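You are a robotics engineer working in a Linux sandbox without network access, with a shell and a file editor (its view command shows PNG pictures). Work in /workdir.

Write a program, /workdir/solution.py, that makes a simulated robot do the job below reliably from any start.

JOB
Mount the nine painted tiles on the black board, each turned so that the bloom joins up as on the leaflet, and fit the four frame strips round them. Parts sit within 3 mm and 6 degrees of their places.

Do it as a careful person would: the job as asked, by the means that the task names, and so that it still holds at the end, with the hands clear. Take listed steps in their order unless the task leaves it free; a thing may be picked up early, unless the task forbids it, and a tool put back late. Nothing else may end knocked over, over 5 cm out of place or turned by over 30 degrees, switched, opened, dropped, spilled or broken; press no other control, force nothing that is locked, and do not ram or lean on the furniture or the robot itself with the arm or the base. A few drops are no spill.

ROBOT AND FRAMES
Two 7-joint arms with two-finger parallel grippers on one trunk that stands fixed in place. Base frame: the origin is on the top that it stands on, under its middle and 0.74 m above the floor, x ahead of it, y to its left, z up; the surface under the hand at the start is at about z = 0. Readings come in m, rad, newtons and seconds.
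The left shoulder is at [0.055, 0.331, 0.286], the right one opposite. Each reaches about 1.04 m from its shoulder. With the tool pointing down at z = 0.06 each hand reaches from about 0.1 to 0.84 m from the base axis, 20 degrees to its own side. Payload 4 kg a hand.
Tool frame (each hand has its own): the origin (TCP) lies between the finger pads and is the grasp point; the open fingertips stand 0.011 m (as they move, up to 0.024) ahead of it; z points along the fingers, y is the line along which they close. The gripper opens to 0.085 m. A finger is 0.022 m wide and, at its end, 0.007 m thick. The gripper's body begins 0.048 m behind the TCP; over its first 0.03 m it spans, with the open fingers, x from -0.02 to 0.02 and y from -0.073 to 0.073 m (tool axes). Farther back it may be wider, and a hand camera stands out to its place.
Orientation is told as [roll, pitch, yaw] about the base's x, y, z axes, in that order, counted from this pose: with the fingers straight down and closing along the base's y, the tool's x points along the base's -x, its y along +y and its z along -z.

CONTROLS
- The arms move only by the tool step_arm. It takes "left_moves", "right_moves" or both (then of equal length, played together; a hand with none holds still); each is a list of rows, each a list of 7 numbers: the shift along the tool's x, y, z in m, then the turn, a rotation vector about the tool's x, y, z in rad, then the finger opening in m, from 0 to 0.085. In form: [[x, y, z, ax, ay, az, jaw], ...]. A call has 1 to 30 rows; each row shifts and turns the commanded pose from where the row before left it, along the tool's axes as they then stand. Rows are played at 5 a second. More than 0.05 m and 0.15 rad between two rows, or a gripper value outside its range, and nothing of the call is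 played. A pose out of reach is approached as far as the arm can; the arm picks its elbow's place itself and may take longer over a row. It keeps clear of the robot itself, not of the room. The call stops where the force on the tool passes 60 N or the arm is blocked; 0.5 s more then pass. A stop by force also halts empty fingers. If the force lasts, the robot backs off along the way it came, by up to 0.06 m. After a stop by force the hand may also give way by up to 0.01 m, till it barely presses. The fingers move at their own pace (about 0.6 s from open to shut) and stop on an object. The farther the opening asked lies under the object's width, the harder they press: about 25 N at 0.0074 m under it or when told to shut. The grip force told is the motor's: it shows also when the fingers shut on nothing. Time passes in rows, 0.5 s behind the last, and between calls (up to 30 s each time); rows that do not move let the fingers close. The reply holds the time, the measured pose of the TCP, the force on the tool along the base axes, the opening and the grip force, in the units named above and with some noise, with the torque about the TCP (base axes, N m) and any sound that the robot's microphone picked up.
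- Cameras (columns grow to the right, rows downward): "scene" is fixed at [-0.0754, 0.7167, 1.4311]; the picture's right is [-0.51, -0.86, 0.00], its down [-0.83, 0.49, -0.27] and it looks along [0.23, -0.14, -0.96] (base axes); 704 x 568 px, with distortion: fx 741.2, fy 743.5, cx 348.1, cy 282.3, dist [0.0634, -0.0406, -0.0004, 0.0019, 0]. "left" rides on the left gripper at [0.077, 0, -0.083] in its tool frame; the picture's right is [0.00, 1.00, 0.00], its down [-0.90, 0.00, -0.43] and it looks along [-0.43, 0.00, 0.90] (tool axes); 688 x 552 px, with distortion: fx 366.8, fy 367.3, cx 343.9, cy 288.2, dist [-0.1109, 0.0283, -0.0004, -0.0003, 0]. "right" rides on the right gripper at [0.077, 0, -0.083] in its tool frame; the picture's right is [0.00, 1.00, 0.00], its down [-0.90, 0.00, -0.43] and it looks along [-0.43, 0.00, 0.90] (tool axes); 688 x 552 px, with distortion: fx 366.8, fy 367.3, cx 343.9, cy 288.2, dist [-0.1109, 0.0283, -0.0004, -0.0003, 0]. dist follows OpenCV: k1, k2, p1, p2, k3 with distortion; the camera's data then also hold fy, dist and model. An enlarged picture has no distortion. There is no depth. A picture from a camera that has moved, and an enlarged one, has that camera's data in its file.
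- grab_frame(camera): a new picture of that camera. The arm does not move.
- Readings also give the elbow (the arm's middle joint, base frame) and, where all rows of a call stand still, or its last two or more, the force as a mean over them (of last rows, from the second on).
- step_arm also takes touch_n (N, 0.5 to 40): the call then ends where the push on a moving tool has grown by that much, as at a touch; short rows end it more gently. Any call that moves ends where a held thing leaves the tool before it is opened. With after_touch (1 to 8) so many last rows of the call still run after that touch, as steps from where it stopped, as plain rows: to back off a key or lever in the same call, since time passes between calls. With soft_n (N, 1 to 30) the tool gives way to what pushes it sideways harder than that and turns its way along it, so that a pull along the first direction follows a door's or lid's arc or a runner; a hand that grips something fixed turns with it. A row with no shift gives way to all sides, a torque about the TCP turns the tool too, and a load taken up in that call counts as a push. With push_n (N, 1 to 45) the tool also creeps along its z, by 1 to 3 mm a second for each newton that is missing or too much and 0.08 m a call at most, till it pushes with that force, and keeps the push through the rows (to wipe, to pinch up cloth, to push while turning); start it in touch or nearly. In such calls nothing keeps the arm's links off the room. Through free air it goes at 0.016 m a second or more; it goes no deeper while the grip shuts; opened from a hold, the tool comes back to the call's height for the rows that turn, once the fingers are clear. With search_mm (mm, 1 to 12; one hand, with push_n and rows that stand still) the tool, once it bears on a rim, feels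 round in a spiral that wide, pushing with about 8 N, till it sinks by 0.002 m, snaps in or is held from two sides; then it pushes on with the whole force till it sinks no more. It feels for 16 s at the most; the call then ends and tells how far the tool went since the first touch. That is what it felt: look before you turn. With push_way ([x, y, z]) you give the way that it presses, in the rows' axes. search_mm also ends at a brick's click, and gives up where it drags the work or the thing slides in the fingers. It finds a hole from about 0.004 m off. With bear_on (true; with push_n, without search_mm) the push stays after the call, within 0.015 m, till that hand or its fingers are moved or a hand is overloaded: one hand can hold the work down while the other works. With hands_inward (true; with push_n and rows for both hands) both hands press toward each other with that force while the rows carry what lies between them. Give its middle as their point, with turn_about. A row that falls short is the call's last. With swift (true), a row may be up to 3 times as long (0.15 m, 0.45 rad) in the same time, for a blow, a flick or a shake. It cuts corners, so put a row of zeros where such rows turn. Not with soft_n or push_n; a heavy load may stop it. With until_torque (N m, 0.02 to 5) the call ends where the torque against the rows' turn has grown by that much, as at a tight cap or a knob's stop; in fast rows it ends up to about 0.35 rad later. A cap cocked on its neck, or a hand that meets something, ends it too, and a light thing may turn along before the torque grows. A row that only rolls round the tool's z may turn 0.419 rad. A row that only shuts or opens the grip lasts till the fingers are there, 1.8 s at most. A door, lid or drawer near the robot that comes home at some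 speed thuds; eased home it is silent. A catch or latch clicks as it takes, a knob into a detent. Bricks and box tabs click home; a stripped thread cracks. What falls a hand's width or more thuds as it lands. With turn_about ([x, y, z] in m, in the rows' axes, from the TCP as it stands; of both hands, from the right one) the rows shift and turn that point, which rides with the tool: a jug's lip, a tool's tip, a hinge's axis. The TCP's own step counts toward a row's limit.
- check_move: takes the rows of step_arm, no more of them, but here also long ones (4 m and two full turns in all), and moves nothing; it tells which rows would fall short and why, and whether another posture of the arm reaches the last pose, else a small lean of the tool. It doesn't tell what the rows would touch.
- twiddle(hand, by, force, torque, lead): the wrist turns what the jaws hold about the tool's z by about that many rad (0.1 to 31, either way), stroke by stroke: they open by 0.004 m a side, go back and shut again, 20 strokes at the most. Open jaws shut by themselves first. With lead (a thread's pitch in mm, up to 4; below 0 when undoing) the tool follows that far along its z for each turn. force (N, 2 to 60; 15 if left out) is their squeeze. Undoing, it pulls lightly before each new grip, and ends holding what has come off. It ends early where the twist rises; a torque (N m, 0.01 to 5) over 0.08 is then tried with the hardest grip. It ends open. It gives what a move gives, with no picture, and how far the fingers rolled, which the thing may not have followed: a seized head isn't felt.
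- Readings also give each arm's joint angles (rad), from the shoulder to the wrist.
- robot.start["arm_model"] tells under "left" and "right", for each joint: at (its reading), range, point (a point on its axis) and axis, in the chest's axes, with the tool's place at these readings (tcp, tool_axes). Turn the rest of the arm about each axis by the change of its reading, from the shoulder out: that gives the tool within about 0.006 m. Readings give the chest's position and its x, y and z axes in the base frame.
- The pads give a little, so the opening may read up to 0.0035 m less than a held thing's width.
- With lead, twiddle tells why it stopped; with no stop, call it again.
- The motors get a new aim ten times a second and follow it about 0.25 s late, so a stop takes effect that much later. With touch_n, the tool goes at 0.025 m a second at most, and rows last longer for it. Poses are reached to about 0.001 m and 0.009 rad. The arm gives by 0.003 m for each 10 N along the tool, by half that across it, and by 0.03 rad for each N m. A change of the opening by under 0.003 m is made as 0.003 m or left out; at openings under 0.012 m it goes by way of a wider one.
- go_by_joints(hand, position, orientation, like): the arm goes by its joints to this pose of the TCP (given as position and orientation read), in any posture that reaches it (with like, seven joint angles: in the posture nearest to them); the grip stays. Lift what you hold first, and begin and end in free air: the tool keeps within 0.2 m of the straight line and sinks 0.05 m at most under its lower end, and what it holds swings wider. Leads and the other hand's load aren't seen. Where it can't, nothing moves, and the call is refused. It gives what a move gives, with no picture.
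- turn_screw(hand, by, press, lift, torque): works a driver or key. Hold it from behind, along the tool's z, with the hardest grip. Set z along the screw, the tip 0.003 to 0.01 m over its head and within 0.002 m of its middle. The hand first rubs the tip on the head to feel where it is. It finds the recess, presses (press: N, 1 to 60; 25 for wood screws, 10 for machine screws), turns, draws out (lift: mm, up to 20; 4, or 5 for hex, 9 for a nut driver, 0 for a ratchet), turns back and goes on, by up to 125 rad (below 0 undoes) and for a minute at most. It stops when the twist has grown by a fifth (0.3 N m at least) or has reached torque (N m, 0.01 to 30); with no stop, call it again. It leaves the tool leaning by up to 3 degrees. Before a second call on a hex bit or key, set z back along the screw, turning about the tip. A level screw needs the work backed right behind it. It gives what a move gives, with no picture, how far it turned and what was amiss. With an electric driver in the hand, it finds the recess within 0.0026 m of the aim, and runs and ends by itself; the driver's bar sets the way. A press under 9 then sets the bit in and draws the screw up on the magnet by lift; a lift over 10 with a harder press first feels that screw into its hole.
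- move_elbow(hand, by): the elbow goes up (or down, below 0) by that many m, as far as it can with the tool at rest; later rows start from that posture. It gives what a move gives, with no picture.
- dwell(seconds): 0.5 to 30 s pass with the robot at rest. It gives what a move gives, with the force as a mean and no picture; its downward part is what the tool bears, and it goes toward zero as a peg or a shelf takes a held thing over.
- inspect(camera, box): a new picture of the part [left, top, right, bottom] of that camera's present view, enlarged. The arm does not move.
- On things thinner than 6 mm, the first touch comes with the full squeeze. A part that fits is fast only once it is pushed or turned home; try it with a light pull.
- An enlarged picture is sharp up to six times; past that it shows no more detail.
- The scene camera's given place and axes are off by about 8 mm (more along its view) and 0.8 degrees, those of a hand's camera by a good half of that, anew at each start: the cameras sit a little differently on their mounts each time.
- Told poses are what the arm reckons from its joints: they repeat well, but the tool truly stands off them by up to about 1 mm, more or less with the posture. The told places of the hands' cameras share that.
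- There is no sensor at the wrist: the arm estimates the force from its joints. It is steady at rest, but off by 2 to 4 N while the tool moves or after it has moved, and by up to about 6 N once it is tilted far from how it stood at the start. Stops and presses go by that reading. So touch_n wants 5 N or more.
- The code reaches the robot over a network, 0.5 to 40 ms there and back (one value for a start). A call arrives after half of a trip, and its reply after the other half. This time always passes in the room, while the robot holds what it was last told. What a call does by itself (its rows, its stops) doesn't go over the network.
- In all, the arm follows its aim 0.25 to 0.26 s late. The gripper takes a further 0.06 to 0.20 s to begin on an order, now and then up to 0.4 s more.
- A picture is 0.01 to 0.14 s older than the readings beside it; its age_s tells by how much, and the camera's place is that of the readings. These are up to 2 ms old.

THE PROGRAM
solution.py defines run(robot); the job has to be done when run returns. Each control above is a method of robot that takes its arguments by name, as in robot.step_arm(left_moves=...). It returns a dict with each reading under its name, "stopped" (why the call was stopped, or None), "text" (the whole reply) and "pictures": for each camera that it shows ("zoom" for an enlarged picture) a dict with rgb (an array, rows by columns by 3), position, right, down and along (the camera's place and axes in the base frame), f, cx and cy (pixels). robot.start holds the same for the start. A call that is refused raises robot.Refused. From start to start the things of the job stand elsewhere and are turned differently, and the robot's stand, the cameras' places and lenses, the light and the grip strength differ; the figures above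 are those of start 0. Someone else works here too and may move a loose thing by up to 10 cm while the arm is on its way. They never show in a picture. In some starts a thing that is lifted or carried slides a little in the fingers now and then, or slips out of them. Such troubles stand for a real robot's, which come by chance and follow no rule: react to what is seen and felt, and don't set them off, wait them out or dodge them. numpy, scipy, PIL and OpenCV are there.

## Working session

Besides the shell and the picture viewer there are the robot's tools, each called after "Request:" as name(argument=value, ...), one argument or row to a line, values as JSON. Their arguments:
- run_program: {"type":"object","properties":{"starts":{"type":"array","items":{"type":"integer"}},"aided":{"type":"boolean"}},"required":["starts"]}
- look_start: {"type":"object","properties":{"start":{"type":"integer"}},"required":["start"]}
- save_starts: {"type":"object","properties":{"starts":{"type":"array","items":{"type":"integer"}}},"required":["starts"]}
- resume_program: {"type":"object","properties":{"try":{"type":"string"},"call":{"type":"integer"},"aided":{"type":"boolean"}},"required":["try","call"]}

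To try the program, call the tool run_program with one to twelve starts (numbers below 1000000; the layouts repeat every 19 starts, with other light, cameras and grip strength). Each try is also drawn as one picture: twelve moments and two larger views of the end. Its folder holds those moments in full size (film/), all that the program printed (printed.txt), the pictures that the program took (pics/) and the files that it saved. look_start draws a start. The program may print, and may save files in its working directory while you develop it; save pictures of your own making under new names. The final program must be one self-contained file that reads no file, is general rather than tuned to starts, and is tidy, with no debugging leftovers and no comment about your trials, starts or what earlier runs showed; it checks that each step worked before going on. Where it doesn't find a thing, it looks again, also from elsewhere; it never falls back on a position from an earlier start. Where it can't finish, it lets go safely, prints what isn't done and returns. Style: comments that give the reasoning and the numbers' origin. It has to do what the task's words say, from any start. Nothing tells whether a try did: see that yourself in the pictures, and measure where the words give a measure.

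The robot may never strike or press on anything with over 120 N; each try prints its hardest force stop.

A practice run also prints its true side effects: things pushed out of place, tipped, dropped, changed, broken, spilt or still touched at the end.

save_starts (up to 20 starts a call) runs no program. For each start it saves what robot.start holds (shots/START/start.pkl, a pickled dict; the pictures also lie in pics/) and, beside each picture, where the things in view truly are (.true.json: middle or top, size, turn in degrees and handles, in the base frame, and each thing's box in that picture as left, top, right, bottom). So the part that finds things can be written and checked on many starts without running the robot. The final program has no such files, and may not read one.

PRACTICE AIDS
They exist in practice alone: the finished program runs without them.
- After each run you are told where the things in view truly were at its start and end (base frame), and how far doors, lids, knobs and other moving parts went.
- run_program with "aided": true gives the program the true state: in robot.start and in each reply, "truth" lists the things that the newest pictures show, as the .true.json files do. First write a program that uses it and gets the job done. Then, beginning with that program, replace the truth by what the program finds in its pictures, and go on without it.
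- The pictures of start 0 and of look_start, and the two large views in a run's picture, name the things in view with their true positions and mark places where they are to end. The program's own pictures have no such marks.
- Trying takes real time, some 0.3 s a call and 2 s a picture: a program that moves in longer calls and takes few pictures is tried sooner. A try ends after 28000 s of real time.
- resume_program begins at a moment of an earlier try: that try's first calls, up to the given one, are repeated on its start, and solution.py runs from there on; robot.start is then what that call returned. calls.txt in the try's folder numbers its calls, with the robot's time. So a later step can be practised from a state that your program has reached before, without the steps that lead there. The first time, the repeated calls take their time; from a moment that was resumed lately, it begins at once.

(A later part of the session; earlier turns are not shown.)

```bash
cd /workdir && sed -n 561,1150p solution.py
```

```text
            windows = np.lib.stride_tricks.sliding_window_view(top, self.disc.shape, (0, 1))
            match = unit(windows.transpose(0, 1, 3, 4, 2)[:, :, self.disc].reshape(*windows.shape[:2], -1))
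            match = np.tensordot(self.discs, match, (2, 2))
            number = match.max((1, 2, 3)).argmax()
            for _ in range(2):  # the best turn, and the best that is well apart from it
                turn, row, column = np.unravel_index(match[number].argmax(), match[number].shape)
                pose = spot @ rigid(x[0, column] + inset, y[row, 0] + inset, TILE[2] / 2, self.YAWS[turn])
                found.append((match[number, turn, row, column], number, pose))
                match[number, (turn + np.arange(-3, 4)) % len(self.YAWS)] = -1
        return sorted(found, key=lambda guess: -guess[0])




# ---------------------------------------------------------------- the arms

HIGH = 0.33  # at this height a hand passes over the leaflet, the tallest thing on the table
LOW = 0.12  # and at this one over all else


class Trouble(Exception):
    """A step did not work out; the hand has to let go and look again."""


def raised(pose, by):
    return rigid(z=by) @ pose


def subdivided(path, shift, turn):
    """The poses (six numbers) that follow a path's first one in steps of at most shift and turn."""
    steps = []
    for a, b in zip(path, path[1:]):
        count = int(np.ceil(max(np.linalg.norm((b - a)[:3]) / shift, abs(b - a)[3:].sum() / turn, 1e-6)))
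        steps += [a + (b - a) * (k + 1) / count for k in range(count)]
    return steps


def tool_pose(six):
    return rigid(*six) @ DOWN


class Arm:
    """One arm with its hand and camera. Its paths are lists of six numbers, with the yaw unwound."""

    UPPER, FORE, HAND, SHOULDER = 0.42, 0.314, 0.309, 0.286  # link lengths and height in arm_model

    def __init__(self, robot, name):
        self.robot, self.name, self.side = robot, name, 1 if name == "left" else -1
        self.base = np.array(robot.start["arm_model"][name]["point"][0][:2])
        self.jaw, self.correction, self.calibrated = OPEN, np.eye(4), False
        self.lens, self.offset = robot.start["pictures"][name], np.zeros(3)
        self.read(robot.start)
        self.align(View(self.lens, self), 1)
        self.aim = self.at  # the pose that the arm has been told to hold; rows start from there

    def read(self, reply):
        self.joints, self.opening = reply[self.name + "_joint angles"], reply[self.name + "_opening"]
        self.at = np.r_[reply[self.name + "_position"] + self.offset, reply[self.name + "_orientation"][::-1]]
        # The wrist's two rolls add up to zero when the camera is on the side away from the arm's base.
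        twist = self.joints[4] + self.joints[6]
        self.at[3] = nearest_turn(self.at[3], self.bearing(self.at) + np.pi - self.side * twist)

    @property
    def tool(self):
        return tool_pose(self.at)

    @property
    def flipped(self):
        """Whether the shoulder or the wrist is bent the other way, which leaves the joints little range."""
        return min(self.joints[1], self.joints[5]) < 0

    def align(self, view, share):
        """The TCP's readings stand off the camera's by a steady 1 mm or so; the camera's count."""
        change = share * (view.tool[:3, 3] - self.at[:3])
        self.offset, self.at = self.offset + change, self.at + np.r_[change, 0, 0, 0]

    def ask(self, control, **arguments):
        try:
            return control(**arguments)
        except self.robot.Refused as refusal:
            self.aim = self.at
            raise Trouble(f"the {self.name} arm refused: {refusal}") from refusal

    def look(self):
        view = View(self.ask(self.robot.grab_frame, camera=self.name)["pictures"][self.name], self)
        self.align(view, 0.2)
        return view

    def look_closely(self, view, points):
        """An enlarged picture of some points that the last picture shows."""
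        pixels = view.project(points) - view.centre + (self.lens["cx"], self.lens["cy"])
        box = [int(value) for value in (*pixels.min(0), *pixels.max(0))]
        return View(self.ask(self.robot.inspect, camera=self.name, box=box)["pictures"]["zoom"], self)

    def wrist(self, tool):
        return apply(tool, (0, 0, -self.HAND)) - (*self.base, self.SHOULDER)

    def bearing(self, six):
        x, y, _ = self.wrist(tool_pose(six))
        return np.arctan2(y, x)

    def six(self, tool, near=None):
        """A pose's numbers, with the yaw next to another pose's or else within the last joint's range."""
        six = numbers(tool @ DOWN)
        six[3] = nearest_turn(six[3], self.bearing(six) + np.pi if near is None else near[3])
        return six

    def ease(self, tool):
        """How well a pose suits the arm with its elbow up: about the angle that is left to the nearest limit.

        The limits lie a little inside the joints' ranges. They also rule out the two postures where the
        arm would flip over: an upright upper arm, and a tool that leans outward as far as the forearm.
        """
        wrist = self.wrist(tool)
        span, out = np.linalg.norm(wrist), np.hypot(*wrist[:2])
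        lift = np.arccos(np.clip((self.UPPER ** 2 + span ** 2 - self.FORE ** 2) / (2 * self.UPPER * span), -1, 1))
        rise = np.arctan2(wrist[2], out) + lift
        # Directions in the arm's upright plane, as outward + i upward.
        forearm = (complex(out, wrist[2]) - self.UPPER * np.exp(1j * rise)) / self.FORE
        bend = forearm * complex(tool[:2, 2] @ wrist[:2] / out, -tool[2, 2])
        return min(4 * (span - 0.255), 10 * (0.715 - span), QUARTER - 0.1 - rise,
                   bend.real - np.cos(1.95), bend.imag - 0.1)

    def reaches(self, tool):
        return self.ease(tool) > 0

    def outpost(self, bearing, radius, pitch=0.0, yaw=None):
        """A high pose at a bearing toward the arm's own side; without a yaw, the camera looks nearly outward."""
        bearing *= self.side
        x, y = self.base + radius * np.array([np.cos(bearing), np.sin(bearing)])
        return tool_pose((x, y, HIGH, bearing + self.side * 0.35 if yaw is None else yaw, pitch, 0))

    def viewpoint(self, point, distance, yaw, pitch):
        """The pose that shows a point in the middle of the picture's part above the fingers."""
        turned = tool_pose((0, 0, 0, yaw, pitch, 0))
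        return rigid(*(point - apply(turned @ MOUNT, (0, -0.15 * distance, distance)))) @ turned

    def ways(self, start, end, level):
        """Paths between two poses that keep above a level: straight, or swinging round the base."""
        first, last = start.copy(), end.copy()
        first[2], last[2] = max(start[2], level), max(end[2], level)
        yield [start, first, last, end]
        spokes = [complex(*(pose[:2] - self.base)) for pose in (first, last)]
        for radius in (None, 0.40, 0.33, 0.50):
            count = int(abs(np.angle(spokes[1]) - np.angle(spokes[0])) / 0.4) + 2
            swing = np.linspace(first, last, count)
            arc = (radius or np.linspace(*np.abs(spokes), count)) * np.exp(1j * np.linspace(*np.angle(spokes), count))
            swing[:, :2] = self.base + np.c_[arc.real, arc.imag]
            yield [start, first, *swing, last, end]

    def rows(self, path, shift, turn):
        tools = [tool_pose(six) for six in [self.aim] + subdivided([self.aim, *path], shift, turn)]
        steps = [inverse(a) @ b for a, b in zip(tools, tools[1:])]
        return [[*step[:3, 3].tolist(), *Rotation.from_matrix(step[:3, :3]).as_rotvec().tolist(), float(self.jaw)]
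                for step in steps]

    def can_follow(self, path):
        """Asks the robot about a path, or about as much of it as check_move takes (30 rows, 4 m, two turns)."""
        rows = np.array([row for row in self.rows(path, 1.0, 1.5) if np.abs(row[:6]).max() > 1e-5][:30]).reshape(-1, 7)
        used = np.cumsum(np.linalg.norm(rows[:, :6].reshape(-1, 2, 3), axis=2), axis=0)
        rows = rows[(used < (3.9, 12.0)).all(1)].tolist()
        return not rows or "fall short" not in self.ask(self.robot.check_move, **{self.name + "_moves": rows})["text"]

    def play(self, path, shift=0.03, rest=1, **options):
        """Plays a path and some rows at rest; tells why they were stopped, if they were."""
        rows = self.rows(path, shift, 0.13) + [[0] * 6 + [float(self.jaw)]] * rest
        for first in range(0, len(rows), 30):
            reply = self.ask(self.robot.step_arm, **{self.name + "_moves": rows[first:first + 30]}, **options)
            self.read(reply)
            if reply["stopped"]:
                self.aim = self.at
                return reply["stopped"]
        self.aim = path[-1] if path else self.aim
        return None

    def follow(self, path, shift=0.03):
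        """Moves through free air and comes to rest, so that a picture taken next is sharp."""
        stopped = self.play(path, shift)
        for _ in range(3):
            if not stopped and apart(self.tool, tool_pose(self.aim))[0] > 0.002:
                stopped = self.play([])  # a swinging elbow holds the tool back for a while
        distance, angle = apart(self.tool, tool_pose(path[-1]))
        if stopped or distance > 0.008 or angle > 0.05:
            self.aim = self.at
            raise Trouble(f"the {self.name} arm did not arrive: {stopped or 'it fell short'}")
        # The joints stick by about 0.4 mm and 4 mrad at random. A larger error means that the aim is
        # not known, as after a stop; making up for a smaller one in full would only rock the tool.
        error = self.at - self.aim
        self.aim = self.aim + error * np.where(abs(error) > [0.0015] * 3 + [0.006] * 3, 1, [0.5] * 3 + [0] * 3)

    def unwind(self, bearing):
        """Goes to an outpost by the joints, into the plain posture; False if the robot finds no way."""
        six = self.six(self.outpost(bearing, 0.44))
        try:
            self.read(self.robot.go_by_joints(hand=self.name, position=six[:3].tolist(),
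                                              orientation=[0, 0, float(nearest_turn(six[3], 0))],
                                              like=[-bearing, 0.25, 0, 1.5, 0, 1.3, np.pi - 0.35]))
        except self.robot.Refused:
            return False
        self.aim = self.at
        return True

    def settle(self, tool):
        """Comes down onto a pose in short steps, each of which makes up for the last one's error."""
        for z in (0.009, 0.006, 0.003, 0):
            self.follow([self.six(raised(tool, z), self.at)], 0.012)

    def lower_to(self, tool):
        """Creeps down to a pose, and tells if it stopped at a touch; 8 N is twice the force reading's drift."""
        return self.play([self.six(tool, self.at)], 0.005, rest=0, touch_n=8)

    def feel(self):
        """Feels round in a spiral for the hole or peg that the held part has missed, and presses it home."""
        self.play([], rest=2, push_n=8, search_mm=3, push_way=(-self.tool[2, :3]).tolist())
        self.aim = self.at

    def rise(self, by):
        self.follow([self.at + (0, 0, by, 0, 0, 0)], 0.012)

    @property
    def grips(self):
        """Whether something keeps the jaws from closing as far as they were told."""
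        return self.opening > self.jaw + 0.004

    def holds(self, width):
        """Whether that is a part of this width; the pads give by up to 3.5 mm."""
        return self.grips and abs(self.opening - width) <= 0.0035

    def set_jaw(self, opening):
        self.jaw = opening
        self.play([], rest=2)


# ---------------------------------------------------------------- what is known of the table

TILE_FACE = lattice((-0.022, -0.022, 0), (0.022, 0.022, 0), 0.008)
HALF_TURN = rigid(yaw=np.pi)
LEVELS = (0, 0.012, 0.024, 0.036)  # a fallen part lies on the table, the board, its pegs or what is mounted


@dataclass(eq=False)
class Part:
    """What tiles and strips have in common.

    Each kind gives its body, its guide (the height of the peg or dowels that it goes on), its sockets
    (the openings in its underside), its forms (the ways to lie that look much alike), its measure,
    and the poses above a grasp that the hand comes down through.
    """

    name: str
    places: list  # where on the board it may go
    pose: np.ndarray = None  # None while it is not known
    place: int = None  # which of its places it has been seen seated in
    toppled: int = 0  # quarter turns away from upright, a tile's about y and a strip's about x; its pose's z stays up
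    sure: bool = False  # whether its pose is better known than one more picture could tell
    heading: tuple = (0, 0, 0)  # its x axis when it was last measured or held
    mishaps: tuple = ()  # the moves that went wrong with it
    put_off: int = 0  # how often no move was found for it
    searches: int = 0  # how often the whole table was searched for it

    @property
    def is_tile(self):
        return isinstance(self, Tile)

    @property
    def size(self):
        return np.ptp(self.body, axis=0)

    @property
    def width(self):
        return self.size[1]

    @property
    def lies_low(self):
        """Whether it lies flat on the table, rather than on other things."""
        return self.pose[2, 3] < self.size[2] / 2 + 0.003

    def crowds(self, other):
        """Whether it lies within an open finger's reach, 6 cm, of another part's middle."""
        return (abs(apply(inverse(self.pose), other.pose[:3, 3])) < self.size / 2 + 0.06).all()

    def held_by(self, tool, grasp):
        self.pose = tool @ inverse(grasp)
        self.heading = self.pose[:3, 0]

    def on_level(self, view, level):
        """Its pose, moved along a picture's line of sight till it lies on a level."""
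        middle = view.at_height(view.project(self.pose[None, :3, 3]), level + self.size[2] / 2)[0]
        return rigid(*middle, *numbers(self.pose)[3:])

    def locate(self, views, covers, fallen):
        """(quality, a copy of it) as some pictures show it near its pose; quality 0 if it is not there.

        A fallen part may lie on any level and lean in any way. Any other has kept its height.
        """
        found, views = [(0, self)], [view for view in views if self.is_shown(view)]
        for bonus, form in self.forms(fallen) if views else []:
            for start in [form.on_level(views[0], level) for level in LEVELS] if fallen else [form.pose]:
                quality, pose = form.measure(views, start, FREE if fallen else FLAT, covers)
                sunk, rolled_over = pose[2, 3] < form.size[2] / 2 - 0.006, pose[2, 2] < 0.65
                if not (sunk or rolled_over):
                    found.append((quality * bonus, replace(form, pose=pose)))
        return max(found, key=lambda entry: entry[0])

    def grasp_in(self, view, grasp):
        """A grasp as a picture of the held part shows it now.

        Between the pads a part can only slide, and turn by some degrees about the line along which they close.
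        """
< truncated lines 310-312 >
...1), (0, 0.006, -0.006)):
            guess = rigid(z=-down) @ view.tool @ rigid(along) @ inverse(grasp)
            quality, pose = self.measure([view], guess, spread, ())
            if quality:
                return inverse(pose) @ view.tool
        return grasp


@dataclass(eq=False)
class Tile(Part):
    painting: np.ndarray = None

    guide, sockets = PEG_TOP - BOARD_TOP, [(0, 0, -TILE[2] / 2)]

    @property
    def body(self):
        return apply(rigid(pitch=self.toppled * QUARTER), TILE_BODY)

    def above(self, tool, by):
        return raised(tool, by)

    def forms(self, fallen):
        return [(1, self)]

    def laid(self, pose):
        """A copy of it in a pose whose z may point up, aside or down."""
        pose = pose @ rigid(pitch=self.toppled * QUARTER)
        toppled = round(np.arccos(np.clip(pose[2, 2], -1, 1)) / QUARTER)
        poses = [pose @ rigid(yaw=k * QUARTER, pitch=-toppled * QUARTER) for k in range(4)]
        return replace(self, toppled=toppled, pose=max(poses, key=lambda upright: upright[2, 2]))

    @property
    def face(self):
        """The side that it is told by: the painting, or else the underside."""
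        return rigid(pitch=self.toppled * QUARTER + np.pi * bool(self.toppled)) @ TILE_TOP

    def is_shown(self, view):
        face = self.pose @ self.face
        camera = apply(inverse(face), view.pose[:3, 3])
        return camera[2] > 0.3 * np.linalg.norm(camera) and view.shows(apply(face, TILE_FACE)) > 0.9

    def measure(self, views, pose, spread, covers):
        """(quality, pose) from some pictures, starting at a guess; quality 0 if it is not there."""
        if self.toppled:
            outlines = [(name, [apply(self.face, square(side, 0))])
                        for name, side in (("light wood", TILE[0]), ("socket", SOCKET))]
            in_front = [solid for solid in covers if apply(inverse(pose @ self.face), solid)[:, 2].max() > -0.005]
            pose, seen, fits = fit_pose(views, outlines, pose, spread, WIDE, in_front)
            match = np.prod(fits / np.maximum(seen, (20, 10)))
            return match * (match > 0.8), pose  # other wood reaches 0.7
        pose, match = fit_painting(views, self.painting, pose, spread)
        # Other things match by up to 0.4. The finest lines are lost from afar, and between pictures.
        close = len(views) == 1 and apart(views[0].pose, pose)[0] < 0.35
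        return match * (match > (0.7 if close else 0.55)), pose


class Strip(Part):
    guide, sockets = DOWEL_TOP - BOARD_TOP, [(x, 0, -STRIP[2] / 2) for x in (-DOWEL_ALONG, DOWEL_ALONG)]

    @property
    def body(self):
        return apply(rigid(roll=self.toppled * QUARTER), STRIP_BODY)

    def above(self, tool, by):
        """The hand comes in along its fingers, so that leaning ones can slip under an overhang."""
        return tool @ rigid(z=by / tool[2, 2])

    def forms(self, fallen):
        """(bonus, form). Only the mitres tell which way round it lies, and a frame hides them.

        On its side it looks the same both ways round, so it is taken to have kept its heading.
        """
        kept, turned = sorted((self.pose, self.pose @ HALF_TURN), key=lambda pose: -pose[:3, 0] @ self.heading)
        forms = [(1.02, replace(self, pose=kept, toppled=0))]
        if fallen or self.lies_low:
            forms += [(1, replace(self, pose=turned, toppled=0))]
        return forms + [(1, replace(self, pose=kept, toppled=side)) for side in (1, -1) if fallen]

    def is_shown(self, view):
        return view.shows(apply(self.pose, lattice(-STRIP / 2, STRIP / 2, 0.03))) > 0.2

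    def measure(self, views, pose, spread, covers):
        """As for a tile. "tan" also shows a side in deep shade, but it spreads over the black board."""
        if len(views) == 1:  # which hardly tells the roll
            return self.fit(views, "warm", pose, (*spread[:5], min(spread[5], 0.03)), covers)
        return max((self.fit(views, channel, pose @ rigid(roll=roll), spread, covers)
                    for channel in ("warm", "tan") for roll in (0, 0.5, -0.5)), key=lambda entry: entry[0])

    def fit(self, views, channel, pose, spread, covers):
        """The holes prove its place along its length; a toppled strip has none on top."""
        outlines = [(channel, [self.body]), ("dark", [hole + (0, 0, self.size[2] / 2) for hole in HOLES])]
        for _ in range(3):
            pose, seen, fits = fit_pose(views, outlines, pose, spread, WIDE, covers)
            outline, holes = fits / np.maximum(seen, (65, 12))  # a hole has 16 points; too little in view is no proof
            if outline < 0.6:
                break
            if outline * holes > 0.45:  # other wood reaches 0.35
                return fits.sum() * (not self.toppled), pose
            slid = self.slid(views[0], pose, covers)
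            if apart(slid, pose)[0] < 0.005:
                return fits[0] * bool(self.toppled and outline > 0.75 and seen[1] >= 8), pose
            pose = slid
        return 0, pose

    def slid(self, view, pose, covers):
        """A pose, shifted along the strip's length to where it best covers the oak in view."""
        top = pose @ rigid(z=self.size[2] / 2)
        along, shifts = np.arange(-0.22, 0.22, 0.001), np.arange(-0.08, 0.08, 0.001)
        line = view.project(apply(top, np.outer(along, (1, 0, 0))))[None]
        oak = (sample(view.channel("warm"), line)[0] / 0.4 - 1).clip(-1, 1)
        ends = apply(inverse(top), view.at_height(view.project(apply(pose, self.body)), top[2, 3]))[:, 0]
        x = along - shifts[:, None]
        wood = (x > ends.min()) & (x < ends.max()) & (abs(abs(x) - DOWEL_ALONG) >= HOLE_RADIUS * (not self.toppled))
        covered = wood @ (oak * sample(view.without(*covers), line, nearest=True)[0])
        return pose @ rigid(shifts[(covered - abs(shifts)).argmax()])


def overlap(a, b):
    """The share of one part that another covers from above, less the 3 mm that each pose may be off."""
    outlines = [cv2.convexHull(np.float32(apply(part.pose, part.body - 0.003 * np.sign(part.body))[:, :2]) * 1000)
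                for part in (a, b)]
    return cv2.intersectConvexConvex(*outlines)[0] / cv2.contourArea(outlines[0])


def is_same(a, b):
    """Whether two sightings are of one part, as two could not fill the same space."""
    return a.is_tile == b.is_tile and overlap(a, b) > 0.2 and abs(a.pose[2, 3] - b.pose[2, 3]) < 0.012


class Obstacles:
    """Things in the way, as balls: rows of x, y, z and radius."""

    FAR = 0.02  # wider gaps than this need not be told apart

    def __init__(self, clouds):
        self.balls = np.concatenate([np.c_[points, np.full(len(points), radius)] for points, radius in clouds])

    def gap(self, pose, boxes):
        low, high = np.transpose(boxes, (1, 0, 2))
        local, radii = (self.balls[:, :3] - pose[:3, 3]) @ pose[:3, :3], self.balls[:, 3:]
        near = ((local > low.min(0) - radii - self.FAR) & (local < high.max(0) + radii + self.FAR)).all(1)
        out = np.maximum(low - local[near, None], local[near, None] - high)
        gaps = np.linalg.norm(out.clip(0), axis=2) + out.max(2).clip(None, 0) - radii[near]
        return gaps.min(initial=self.FAR)

    def room(self, tool, opening, held=None):
        """How far the hand is from everything, the table included. held: (size, pose in the tool's frame)."""
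        fingers = finger_boxes(opening)
        low, high = np.transpose(fingers + WRIST_BOXES, (1, 0, 2))
        lowest = tool[2, 3] + np.minimum(low * tool[2, :3], high * tool[2, :3]).sum(1).min()
        room = min(lowest, self.gap(tool, fingers), self.gap(tool, WRIST_BOXES) - 0.003)  # the wrist is known less well
        return room if held is None else min(room, self.gap(tool @ held[1], [(-held[0] / 2, held[0] / 2)]))


class World:
    def __init__(self, arms):
        self.posts = [(*arm.base, 0.055) for arm in arms] + [(0, 0, 0.06)]  # the arms' columns and the mast
        self.board = self.panel = self.disc = self.bloom = self.table = None
        self.parts = []

    def learn(self, bloom):
        self.bloom = bloom
        self.parts = [Tile(f"the tile for row {k // 3 + 1}, column {k % 3 + 1}", [TILE_PLACES[k]], painting=painting)
                      for k, painting in enumerate(bloom.paintings)]
        self.parts += [Strip(f"frame strip {k + 1}", STRIP_PLACES) for k in range(4)]

    def others(self, part=None):
        """The parts whose poses are known, but for one; copies of a part go by its name."""
        return [other for other in self.parts if other.pose is not None and not (part and other.name == part.name)]

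    def loose(self):
        return [part for part in self.parts if part.place is None]

    def map_table(self):
        """Lists the spots that are surely on the table: those that lie among the things seen on it."""
        solids = [apply(part.pose, part.body) for part in self.others()] + [apply(self.board, SLAB)]
        known = np.concatenate(solids)[:, :2]
        hull = cv2.convexHull(np.float32(known))
        self.table = [spot for spot in lattice(known.min(0), known.max(0), 0.025)
                      if cv2.pointPolygonTest(hull, spot.tolist(), True) > 0.03]

    def free_places(self, part):
        taken = [other.place for other in self.others(part) if other.places is part.places]
        return [k for k in range(len(part.places)) if k not in taken]

    def covers(self, part=None, fallen=False):
        """The solids that may hide something in a picture, but for one part. What falls lies over the mounted tiles."""
        solids = [apply(other.pose, other.body) for other in self.others(part)
                  if not (fallen and other.is_tile and other.place is not None)]
        if self.disc is not None:
            solids.append(apply(self.disc, circle(DISC_RADIUS + 0.002, DISC_BOTTOM, DISC_TOP)))
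        return solids

    def obstacles(self, part=None):
        clouds = [(lattice((x, y, 0), (x, y, 0.32), 0.02), radius) for x, y, radius in self.posts]
        clouds += [(apply(other.pose, lattice(-other.size / 2, other.size / 2, 0.005)), 0)
                   for other in self.others(part)]
        card = lattice((-CARD_WIDTH / 2, -0.07, 0), (CARD_WIDTH / 2, CARD_LENGTH - 0.06, 0), 0.015)
        if self.panel is not None:
            clouds.append((apply(self.panel, card - (PANEL_RIGHT, 0, 0)), 0.012))
        if self.board is not None:
            clouds += [(apply(self.board, lattice(solid.min(0), solid.max(0), 0.006)), 0) for solid in [SLAB] + PEGS]
            clouds += [(apply(self.board, solid), 0) for solid in DOWELS]
        if self.disc is not None:
            face = np.concatenate([circle(radius, (DISC_BOTTOM + DISC_TOP) / 2, count=int(1000 * radius) + 1)
                                   for radius in np.arange(0, DISC_RADIUS, 0.0058)])
            rest = lattice((-REST / 2, -REST / 2, 0), (REST / 2, REST / 2, DISC_BOTTOM), 0.008)
            beyond = rigid(0.22, -0.225, yaw=-QUARTER) @ PANEL_ON_CARD  # that kit's leaflet stands behind it
            spot = rigid(*self.disc[:2, 3])
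            clouds += [(apply(spot, face), 0.006), (apply(spot, rest), 0.005), (apply(spot @ beyond, card), 0.012)]
        return Obstacles(clouds)

    def set_board(self, pose):
        self.board = pose
        for part in self.parts:
            if part.place is not None:
                part.pose = pose @ part.places[part.place]

    def board_outlines(self):
        """The board's outlines that are still bare; inside a full frame, the frame's instead."""
        mounted = [(part.size, inverse(part.places[part.place])) for part in self.parts if part.place is not None]
        pegs, dowels = ([solid for solid in solids
                         if not any((abs(apply(into, solid.mean(0))) < size / 2).all() for size, into in mounted)]
                        for solids in (PEGS, DOWELS))
        groups = [("dark", [SLAB]), ("warm", pegs), ("warm", dowels)]
        return [group for group in groups if group[1]] if dowels else [("warm", [square(BOARD, BOARD_TOP, DOWEL_TOP)])]

    def measure_board(self, view):
        """Brings the board up to date; False if the picture shows that it is not there."""
        outlines, in_view = self.board_outlines(), 0
        covers = self.covers() if len(outlines) > 1 else ()
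        for reaches in (NARROW, WIDE):  # the two arms' errors may add up to more than the narrow reach
            pose, seen, fits = fit_pose([view], outlines, self.board, (0.003, 0.003, 0, 0.0015, 0, 0), reaches, covers)
            if fits.sum() >= max(14, 0.55 * seen.sum()):  # a dowel alone has 16 points or more
                self.set_board(pose)
                return True
            in_view = max(in_view, seen.sum())
        return in_view < 25

    def find_board(self, views):
        """Looks for the board anywhere, and keeps the turn that it had, or that of the leaflet."""
        found = []
        for view in views:
            for score, guess in board_guesses(view):
                if score > 0.2:
                    pose, seen, fits = fit_pose([view], BOARD_OUTLINES, guess, FLAT, WIDE)
                    if fits[0] >= max(40, 0.5 * seen[0]):
                        found.append((score, pose))
        if not found:
            return False
        x, y, _, yaw, _, _ = numbers(max(found, key=lambda entry: entry[0])[1])
        before = self.panel if self.board is None else self.board
        self.set_board(rigid(x, y, 0, nearest_turn(yaw, numbers(before)[3], QUARTER)))
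        return True

    def find_disc(self, views):
        self.disc = max(map(find_disc, views), key=lambda entry: entry[0])[1]

    def guesses(self, view, tiles, strips, fallen):
        """(a part as it might lie, the parts that it may be) for all in a picture that looks like some parts."""
        for likeness, number, pose in self.bloom.guesses(view) if tiles else []:
            if likeness > 0.4 and (tile := self.parts[number]) in tiles:
                yield replace(tile, pose=pose, toppled=0), [tile]
        for pose in underside_guesses(view) if tiles and fallen else []:
            if (tile := replace(tiles[0], toppled=0).laid(pose)).toppled:
                yield tile, tiles
        for score, pose in strip_guesses(view) if strips else []:
            if score > 0.2:
                yield replace(strips[0], pose=raised(pose, STRIP[2] / 2), toppled=0), strips

    def find_parts(self, views, wanted, fallen):
        """Looks for some parts anywhere in some pictures; the surest sightings claim their spots first."""
        for part in wanted:
            part.pose, part.place, part.sure = None, None, False
        tiles, strips = [part for part in wanted if part.is_tile], [part for part in wanted if not part.is_tile]
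        found, covers = [], self.covers(fallen=fallen)
        for view in views:
            for guess, parts in self.guesses(view, tiles, strips, fallen):
                quality, seen = guess.locate([view], covers, fallen)
```

```bash
cd /workdir && sed -n 1151,1500p solution.py
```

```text
                if quality:
                    found.append(((bool(seen.toppled), not view.arm.calibrated, -quality), seen, parts))
        for _, seen, parts in sorted(found, key=lambda entry: entry[0]):
            part = next((part for part in parts if part.pose is None), None)
            if part and not any(is_same(seen, other) for other in self.others()):
                part.pose, part.toppled = seen.pose, seen.toppled

    def track(self, views, part, fallen=False):
        """Measures a part again where it was; False if it is not seen there."""
        quality, seen = part.locate(views, self.covers(part, fallen), fallen)
        part.pose, part.toppled, part.heading = seen.pose, seen.toppled, seen.pose[:3, 0]
        return bool(quality)

    def check_seat(self, part):
        """Notes the place that a part is seated in, if any: within four fifths of the job's limits."""
        part.place = None
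        for k in [] if part.toppled else self.free_places(part):
            x, y, z, yaw, pitch, roll = numbers(inverse(self.board @ part.places[k]) @ part.pose)
            if np.hypot(x, y) < 0.0024 and abs(z) < 0.003 and abs(yaw) < 0.084 and np.hypot(pitch, roll) < 0.09:
                part.place = k
        return part.place is not None


# ---------------------------------------------------------------- planning a move

LOOK = 0.07  # the last look before a grasp is taken from this much higher
CARRY = 0.047  # a carried part's underside: clear of the dowels, and a short fall if it slips
RELEASE = 0.006  # the jaws open by this much to let go
ON_EDGE = np.radians(56)  # a toppled strip is past its balance from 51 degrees of roll; the hand meets the table at 63


@dataclass
class Move:
    part: Part
    arm: Arm
    grasp: np.ndarray  # the tool's pose in the part's frame
    opening: float
    place: int  # on the board, or None for a spot on the table
    goal: np.ndarray
    hover: np.ndarray  # from the goal to where the part is held for a last look
    approach: list = None
    lift: list = None  # poses of the part
    origin: np.ndarray = None  # once the jaws have closed: where the part could be put back


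def grasps(part, depths, ends):
    """(cost, grasp) by rising cost. Best is a deep grasp at the middle with the tool upright.

    With `ends`, a strip may also be taken by an end, which is all that an overhang leaves free.
    """
    found, offsets = [], (0.012,) if part.is_tile else (0.02, 0.04, 0.07) + (0.088, 0.1) * ends
    for turn, pitch, along, depth in itertools.product(
            range(4) if np.isclose(*part.size[:2]) else (0, 2), (0, 0.25, -0.25, 0.5, 0.7, 0.9),
            (0, *offsets, *np.negative(offsets)), depths):
        # Under a tilt, a pad's corner reaches deeper than its middle.
        tips = rigid(along, 0, part.size[2] / 2 - depth * (1 - 0.5 * abs(np.sin(pitch))), 0, pitch)
        grasp = rigid(yaw=turn * QUARTER) @ tips @ DOWN @ rigid(z=-fingertip(part.width))
        found.append((5 * abs(pitch) + 0.5 * (pitch < 0) + 6 * abs(along) / part.size[0] + 2 * (depth < 0.01), grasp))
    return sorted(found, key=lambda entry: entry[0])


# Grasps near a toppled tile's middle from which the hand can swing over by a quarter turn; it leans
# less while its camera is below. The first two come from the painting's side of a tile on its edge.
SWINGS = [rigid(yaw=(side + turn) * QUARTER, pitch=pitch) @ rigid(z=0.005) @ DOWN @ rigid(z=-fingertip(TILE[0]))
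          for side in (0, 2, 1, 3) for turn, pitch in ((0, 0.9), (2, 0.9 - QUARTER))]


def righted(part, grasp):
    """How one move turns a toppled part: a strip onto its edge, a tile by the quarter that the hand swings over."""
    x, y = np.round(grasp[:2, 2])
    return rigid(pitch=x * QUARTER, roll=-y * QUARTER) if part.is_tile else rigid(roll=-part.toppled * ON_EDGE)


def on_edge(goal):
    return np.isclose(goal[2, 2], np.cos(ON_EDGE))


def centred(grasp):
    """A grasp as it is once the closing pads have squared the part up and pushed it to their middle."""
    along_pads = np.round(grasp[:3, 1])
    tool = np.eye(4)
    tool[:3, :3] = Rotation.from_rotvec(np.cross(grasp[:3, 1], along_pads)).as_matrix() @ grasp[:3, :3]
    tool[:3, 3] = grasp[:3, 3] * (1 - abs(along_pads))
    return tool


def early_release(obstacles, part, tool):
    """How far above its seat a part has to be let go for the fingers to clear its neighbours."""
    heights = np.arange(0.001, part.guide, 0.001)
    return next((z for z in heights if obstacles.room(raised(tool, z), part.width + RELEASE) >= 0.001), part.guide)


def hovers(part):
    """Where to hold a part over its place. A strip leaves its dowels in view, best over the bare table."""
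    up = CARRY - BOARD_TOP
    return [rigid(z=up)] if part.is_tile else [rigid(0, out, up + 0.01) for out in (0.045, 0.03, -0.03)]


def find_way(arm, obstacles, start, end, opening, level, held=None, lenient=False):
    """A path from six numbers to a pose that stays in reach and clear of everything, or None.

    Where one of its ends is close to something or to a limit, the path may come as close. A hand
    never stands quite as planned, so a lenient search may use up a part of the margins if it has to.
    """
    ends = tool_pose(start), end
    ease = min(0, *(arm.ease(tool) - 0.02 for tool in ends))
    room = min(obstacles.room(tool, opening, held) for tool in ends) - 0.001
    limits = [(ease, min(room, 0.010))] + [(ease - 0.05, min(room, 0.008))] * lenient
    levels = sorted({level, level + 0.03, max(level, 0.2), max(level, HIGH)})
    near = apart(*ends)[0] < 0.03 and abs(arm.six(end, start)[3] - start[3]) < 0.3
    for (least_ease, least_room), z in itertools.product(limits, levels):
        for path in arm.ways(start, arm.six(end, start if near else None), z):
            tools = [tool_pose(six) for six in subdivided(path, 0.02, 0.15)]
            in_reach = min(map(arm.ease, tools)) >= least_ease
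            if in_reach and all(obstacles.room(tool, opening, held) >= least_room for tool in tools):
                return path[1:]
    return None


def lift_off(obstacles, part, grasp):
    """A part's way up to carrying height: straight, or first sideways from under something."""
    held, up = (part.size, inverse(grasp)), max(CARRY + part.size[2] / 2 - part.pose[2, 3], 0.02)
    margin = min(0.003, obstacles.room(raised(part.pose, 0.006) @ grasp, part.width, held)) - 0.001
    for shift in [0] + [r * 1j ** (k / 2) for r in (0.02, 0.04, 0.07, 0.1) for k in range(8)]:
        path = np.array([(0, 0, 0.006), (shift.real, shift.imag, 0.006), (shift.real, shift.imag, up)])
        tools = [rigid(*step) @ part.pose @ grasp for step in subdivided(path, 0.008, 1)]
        if all(obstacles.room(tool, part.width, held) >= margin for tool in tools):
            return [rigid(*step) @ part.pose for step in path]
    return None


def carry_way(arm, obstacles, part, grasp, start, end, lenient=False):
    """The path that carries a part to a pose no lower than carrying height, or None."""
    level = (end @ grasp)[2, 3] + CARRY + part.size[2] / 2 - end[2, 3]
    return find_way(arm, obstacles, start, end @ grasp, part.width, level, (part.size, inverse(grasp)), lenient)


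def places_for(world, obstacles, part, arm, grasp):
    """(cost, place, goal, hover) for each place on the board that a grasp allows.

    When it is let go, the part has to be about halfway down its guide; it slides down the rest.
    """
    for k in world.free_places(part):
        goal = world.board @ part.places[k]
        if any(overlap(replace(part, pose=goal), other) for other in world.others(part) if other.place is None):
            continue
        if arm.reaches(goal @ grasp) and (early := early_release(obstacles, part, goal @ grasp)) < 0.55 * part.guide:
            for hover in hovers(part):
                tool = goal @ hover @ grasp
                if arm.reaches(tool) and obstacles.room(tool, part.width, (part.size, inverse(grasp))) > 0.006:
                    yield 100 * early + 0.5 * np.linalg.norm(goal[:3, 3] - part.pose[:3, 3]), k, goal, hover
                    break


def nudged(tool, goal):
    """Where the tool goes for a strip on its edge to sink onto its foot: 2 cm the way it leans, and a little up."""
    return rigid(*0.025 * goal[:2, 2], 0.008) @ tool


def mounting_grasps(world, obstacles, part, arms):
    """The best few (arm, grasp) that would mount a part from anywhere; while its place is blocked, any will do."""
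    every = [(arm, grasp) for _, grasp in grasps(part, (0.011, 0.005), ends=False) for arm in arms]
    fitting = (pair for pair in every if any(places_for(world, obstacles, part, *pair)))
    return list(itertools.islice(fitting, 8)) or every[:8]


def free_spots(world, obstacles, part, arms, least):
    """(cost, spot) for the free spots on the table, at least so far away, from which a part can be mounted."""
    upright, here, found = replace(part, toppled=0), numbers(part.pose), []
    onward = mounting_grasps(world, obstacles, upright, arms)
    apron = TILE / 2 + (0.02, 0.02, 0.06) if part.is_tile else part.size / 2 + (0, 0.012, 0.06)

    def suits(spot, arm, grasp):
        tool = raised(spot, upright.size[2] / 2) @ grasp
        return (0.3 < np.hypot(*(arm.base - spot[:2, 3])) < 0.6
                and min(arm.ease(tool), arm.ease(part.above(tool, LOOK))) > 0.05
                and obstacles.room(tool, upright.width + 0.012) > 0.005)

    for (x, y), turn in itertools.product(world.table, np.linspace(-1.5, 1.5, 9)):
        distance, spot = np.hypot(x - here[0], y - here[1]), rigid(x, y, 0, here[3] + turn)
        if distance >= least and obstacles.gap(spot, [(-apron, apron)]) > 0.012:
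            if any(suits(spot, arm, grasp) for arm, grasp in onward):
                found.append((3 * distance + 0.15 * abs(turn), spot))
    return sorted(found, key=lambda entry: entry[0])


def spots_for(spots, obstacles, part, arm, grasp, turn):
    """(cost, None, goal, hover) for each of some free spots that a grasp allows, with the part turned as given."""
    resting = raised(turn, -apply(turn, part.body)[:, 2].min())
    for cost, spot in spots:
        goal = spot @ resting
        tool = raised(goal @ grasp, 0.01 * on_edge(goal))  # the hand's boxes are 1 cm too large under such a roll
        last = nudged(tool, goal) if on_edge(goal) else tool
        tools = [tool, last, raised(last, LOOK)]
        if part.is_tile and (tile := part.laid(goal)).toppled == 1:  # the next swing has to fit there as well
            tools += [raised(tile.pose @ swing, z) for swing in SWINGS[:4] for z in (-0.016, LOOK)]
        if all(map(arm.reaches, tools)) and all(obstacles.room(tool, part.width + RELEASE) > 0.003 for tool in tools):
            yield cost, None, goal, rigid(*CARRY * goal[2, :3])


def best_opening(obstacles, part, tool):
    """(room, opening) for the opening that keeps the descending fingers farthest from the part and all else."""
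    descent = [part.above(tool, z) for z in (0, 0.02, 0.033, 0.045, LOOK)]
    return max((min(side, *(obstacles.room(pose, part.width + 2 * side) for pose in descent)), part.width + 2 * side)
               for side in (0.009, 0.006, 0.004))


def moves(obstacles, part, arms, grips, goals):
    """The moves whose two ends are in reach and clear, by rising cost; the first arm is preferred."""
    waiting = []
    for cost, grasp in grips + [(np.inf, None)]:
        waiting.sort(key=lambda entry: entry[0])
        while waiting and waiting[0][0] <= cost:
            yield waiting.pop(0)[1]
        if grasp is None:
            return
        tool = part.pose @ grasp
        able = [arm for arm in arms if arm.reaches(tool) and arm.reaches(part.above(tool, LOOK))]
        if not able:
            continue
        room, opening = best_opening(obstacles, part, tool)
        for arm in able if room >= 0.0025 else []:
            for extra, place, goal, hover in goals(arm, grasp):
                # Near the ends of the last joint's range the elbow has to swing out.
                strain = sum(abs(six[3] - arm.bearing(six) - np.pi) > 2.8 for six in map(arm.six, (tool, goal @ grasp)))
                tried = sum(move.arm is arm and apart(move.grasp, grasp)[1] < 0.12 for move in part.mishaps)
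                extra += 300 * max(0.006 - room, 0) + 0.4 * strain + (arm is not arms[0]) + tried ** 2
                waiting.append((cost + extra, Move(part, arm, grasp, opening, place, goal, hover)))


def plan(world, part, arms, onto_board, turn_to):
    """The cheapest move of a part that the robot can follow all the way, or None.

    turn_to(arm) gets the other arm out of the way, which has to come before asking the robot.
    """
    obstacles, all_things = world.obstacles(part), world.obstacles()
    # A toppled part is righted once it has been seen lying flat: only then is it sure which side is up.
    righting = bool(part.toppled) and onto_board and part.lies_low
    if righting and part.is_tile:
        grips = [(0, swing) for swing in (SWINGS if part.toppled == 2 else SWINGS[:2])]
    else:
        grips = grasps(part, (0.005,) if righting else (0.011, 0.005), ends=not onto_board)
    mounting = onto_board and not part.toppled
    spots = [] if mounting else free_spots(world, obstacles, part, arms, 0 if righting else 0.04)

    def goals(arm, grasp):
        if mounting:
            return places_for(world, obstacles, part, arm, grasp)
        turn = righted(part, grasp) if righting else rigid()
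        return itertools.islice(spots_for(spots, obstacles, part, arm, grasp, turn), 2)

    for move in itertools.islice(moves(obstacles, part, arms, grips, goals), 25):
        arm, grasp = move.arm, move.grasp
        above = part.above(part.pose @ grasp, LOOK)
        move.lift = lift_off(obstacles, part, grasp)
        move.approach = move.lift and find_way(arm, all_things, arm.at, above, move.opening, LOW)
        if move.approach:
            path = [arm.six(pose @ grasp, move.approach[-1]) for pose in [part.pose] + move.lift]
            carry = carry_way(arm, obstacles, part, grasp, path[-1], move.goal @ move.hover)
            if carry:
                turn_to(arm)
                if arm.can_follow(move.approach + path + carry + [arm.six(move.goal @ grasp, carry[-1])]):
                    return move
    return None


# ---------------------------------------------------------------- the job

def attempt(action, *arguments):
    """Whether an action ran to its end; if not, prints why. A fit that breaks down is a trouble like any other."""
    try:
        action(*arguments)
    except (Trouble, ValueError, cv2.error) as trouble:
        print("Trouble:", trouble)
        return False
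    return True


class Job:
    def __init__(self, robot):
        self.robot = robot
        self.arms = [Arm(robot, "right"), Arm(robot, "left")]
        self.world = World(self.arms)
        self.busy = None  # the arm that is out over the table
        self.move = None  # the move that is under way, or that was broken off
        self.over = False
        self.turns = itertools.cycle((0, 0.35, -0.25, 0.15))  # each sweep looks from other bearings than the last

    def go(self, arm, tool):
        """Takes an empty hand to a pose if there is a way; above the leaflet's top while that is not found."""
        obstacles, level = self.world.obstacles(), HIGH if self.world.panel is None else LOW
        if not arm.reaches(tool) or obstacles.room(tool, OPEN) < 0.01:
            return False
        path = find_way(arm, obstacles, arm.at, tool, OPEN, level, lenient=True)
        if not path or not arm.can_follow(path):
            return False
        arm.jaw = OPEN
        return attempt(arm.follow, path, 0.04)

    def park(self, arm):
        """Takes a hand aside; by the joints if its wrist has flipped or it finds no other way."""
        if not arm.flipped and self.go(arm, arm.outpost(0.95, 0.44)):
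            return True
        if not self.go(arm, arm.outpost(arm.side * arm.bearing(arm.at), 0.44, yaw=arm.at[3])):
            attempt(arm.rise, max(HIGH - arm.at[2], 0))
        return any(map(arm.unwind, (0.95, 1.3, 0.6, 0.2))) or self.go(arm, arm.outpost(0.95, 0.44))

    def turn_to(self, arm):
        """Only one arm at a time is out over the table."""
        if self.busy not in (None, arm) and not self.park(self.busy):
            raise Trouble(f"the {self.busy.name} arm found no way aside")
        self.busy = arm

    def sweep(self):
        """Pictures of the whole table from high up."""
        views, turn = [], next(self.turns)
        for arm, bearings in zip(self.arms, ((0.7, -0.1, -0.8), (1.5, 0.7, -0.1, -0.9))):
            self.turn_to(arm)
            for bearing in bearings:
                for radius, pitch in ((0.37, 0.35), (0.5, 0)):
                    if self.go(arm, arm.outpost(bearing + turn, radius, pitch)):
                        views.append(arm.look())
        return views

    def survey(self):
        """Finds the leaflet, the board and the clock face; returns the pictures."""
        world, views = self.world, []
        for arm in self.arms:
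            self.park(arm)
        for _ in range(4):
            views += self.sweep()
            panels = [(view, panel) for view in views if (panel := find_panel(view)) is not None]
            if panels:
                world.panel = min(panels, key=lambda entry: apart(entry[0].pose, entry[1])[0])[1]
                if world.find_board(views):
                    world.find_disc(views)
                    return views
        raise Trouble("the leaflet or the board was not found")

    def calibrate(self, arm, sweep):
        """Finds the camera's true place on the hand from pictures of the board taken all round.

        The sweep's pictures are taken from other places, which tells a turn of the camera from one of the board.
        """
        world = self.world
        face = apply(world.board, lattice(SLAB.min(0), SLAB.max(0), 0.04))
        views = [view for view in sweep if view.arm is arm and view.shows(face) > 0.5]
        self.turn_to(arm)
        middle = apply(world.board, (0, 0, BOARD_TOP))
        bearing = np.arctan2(*(middle[:2] - arm.base)[::-1])
```

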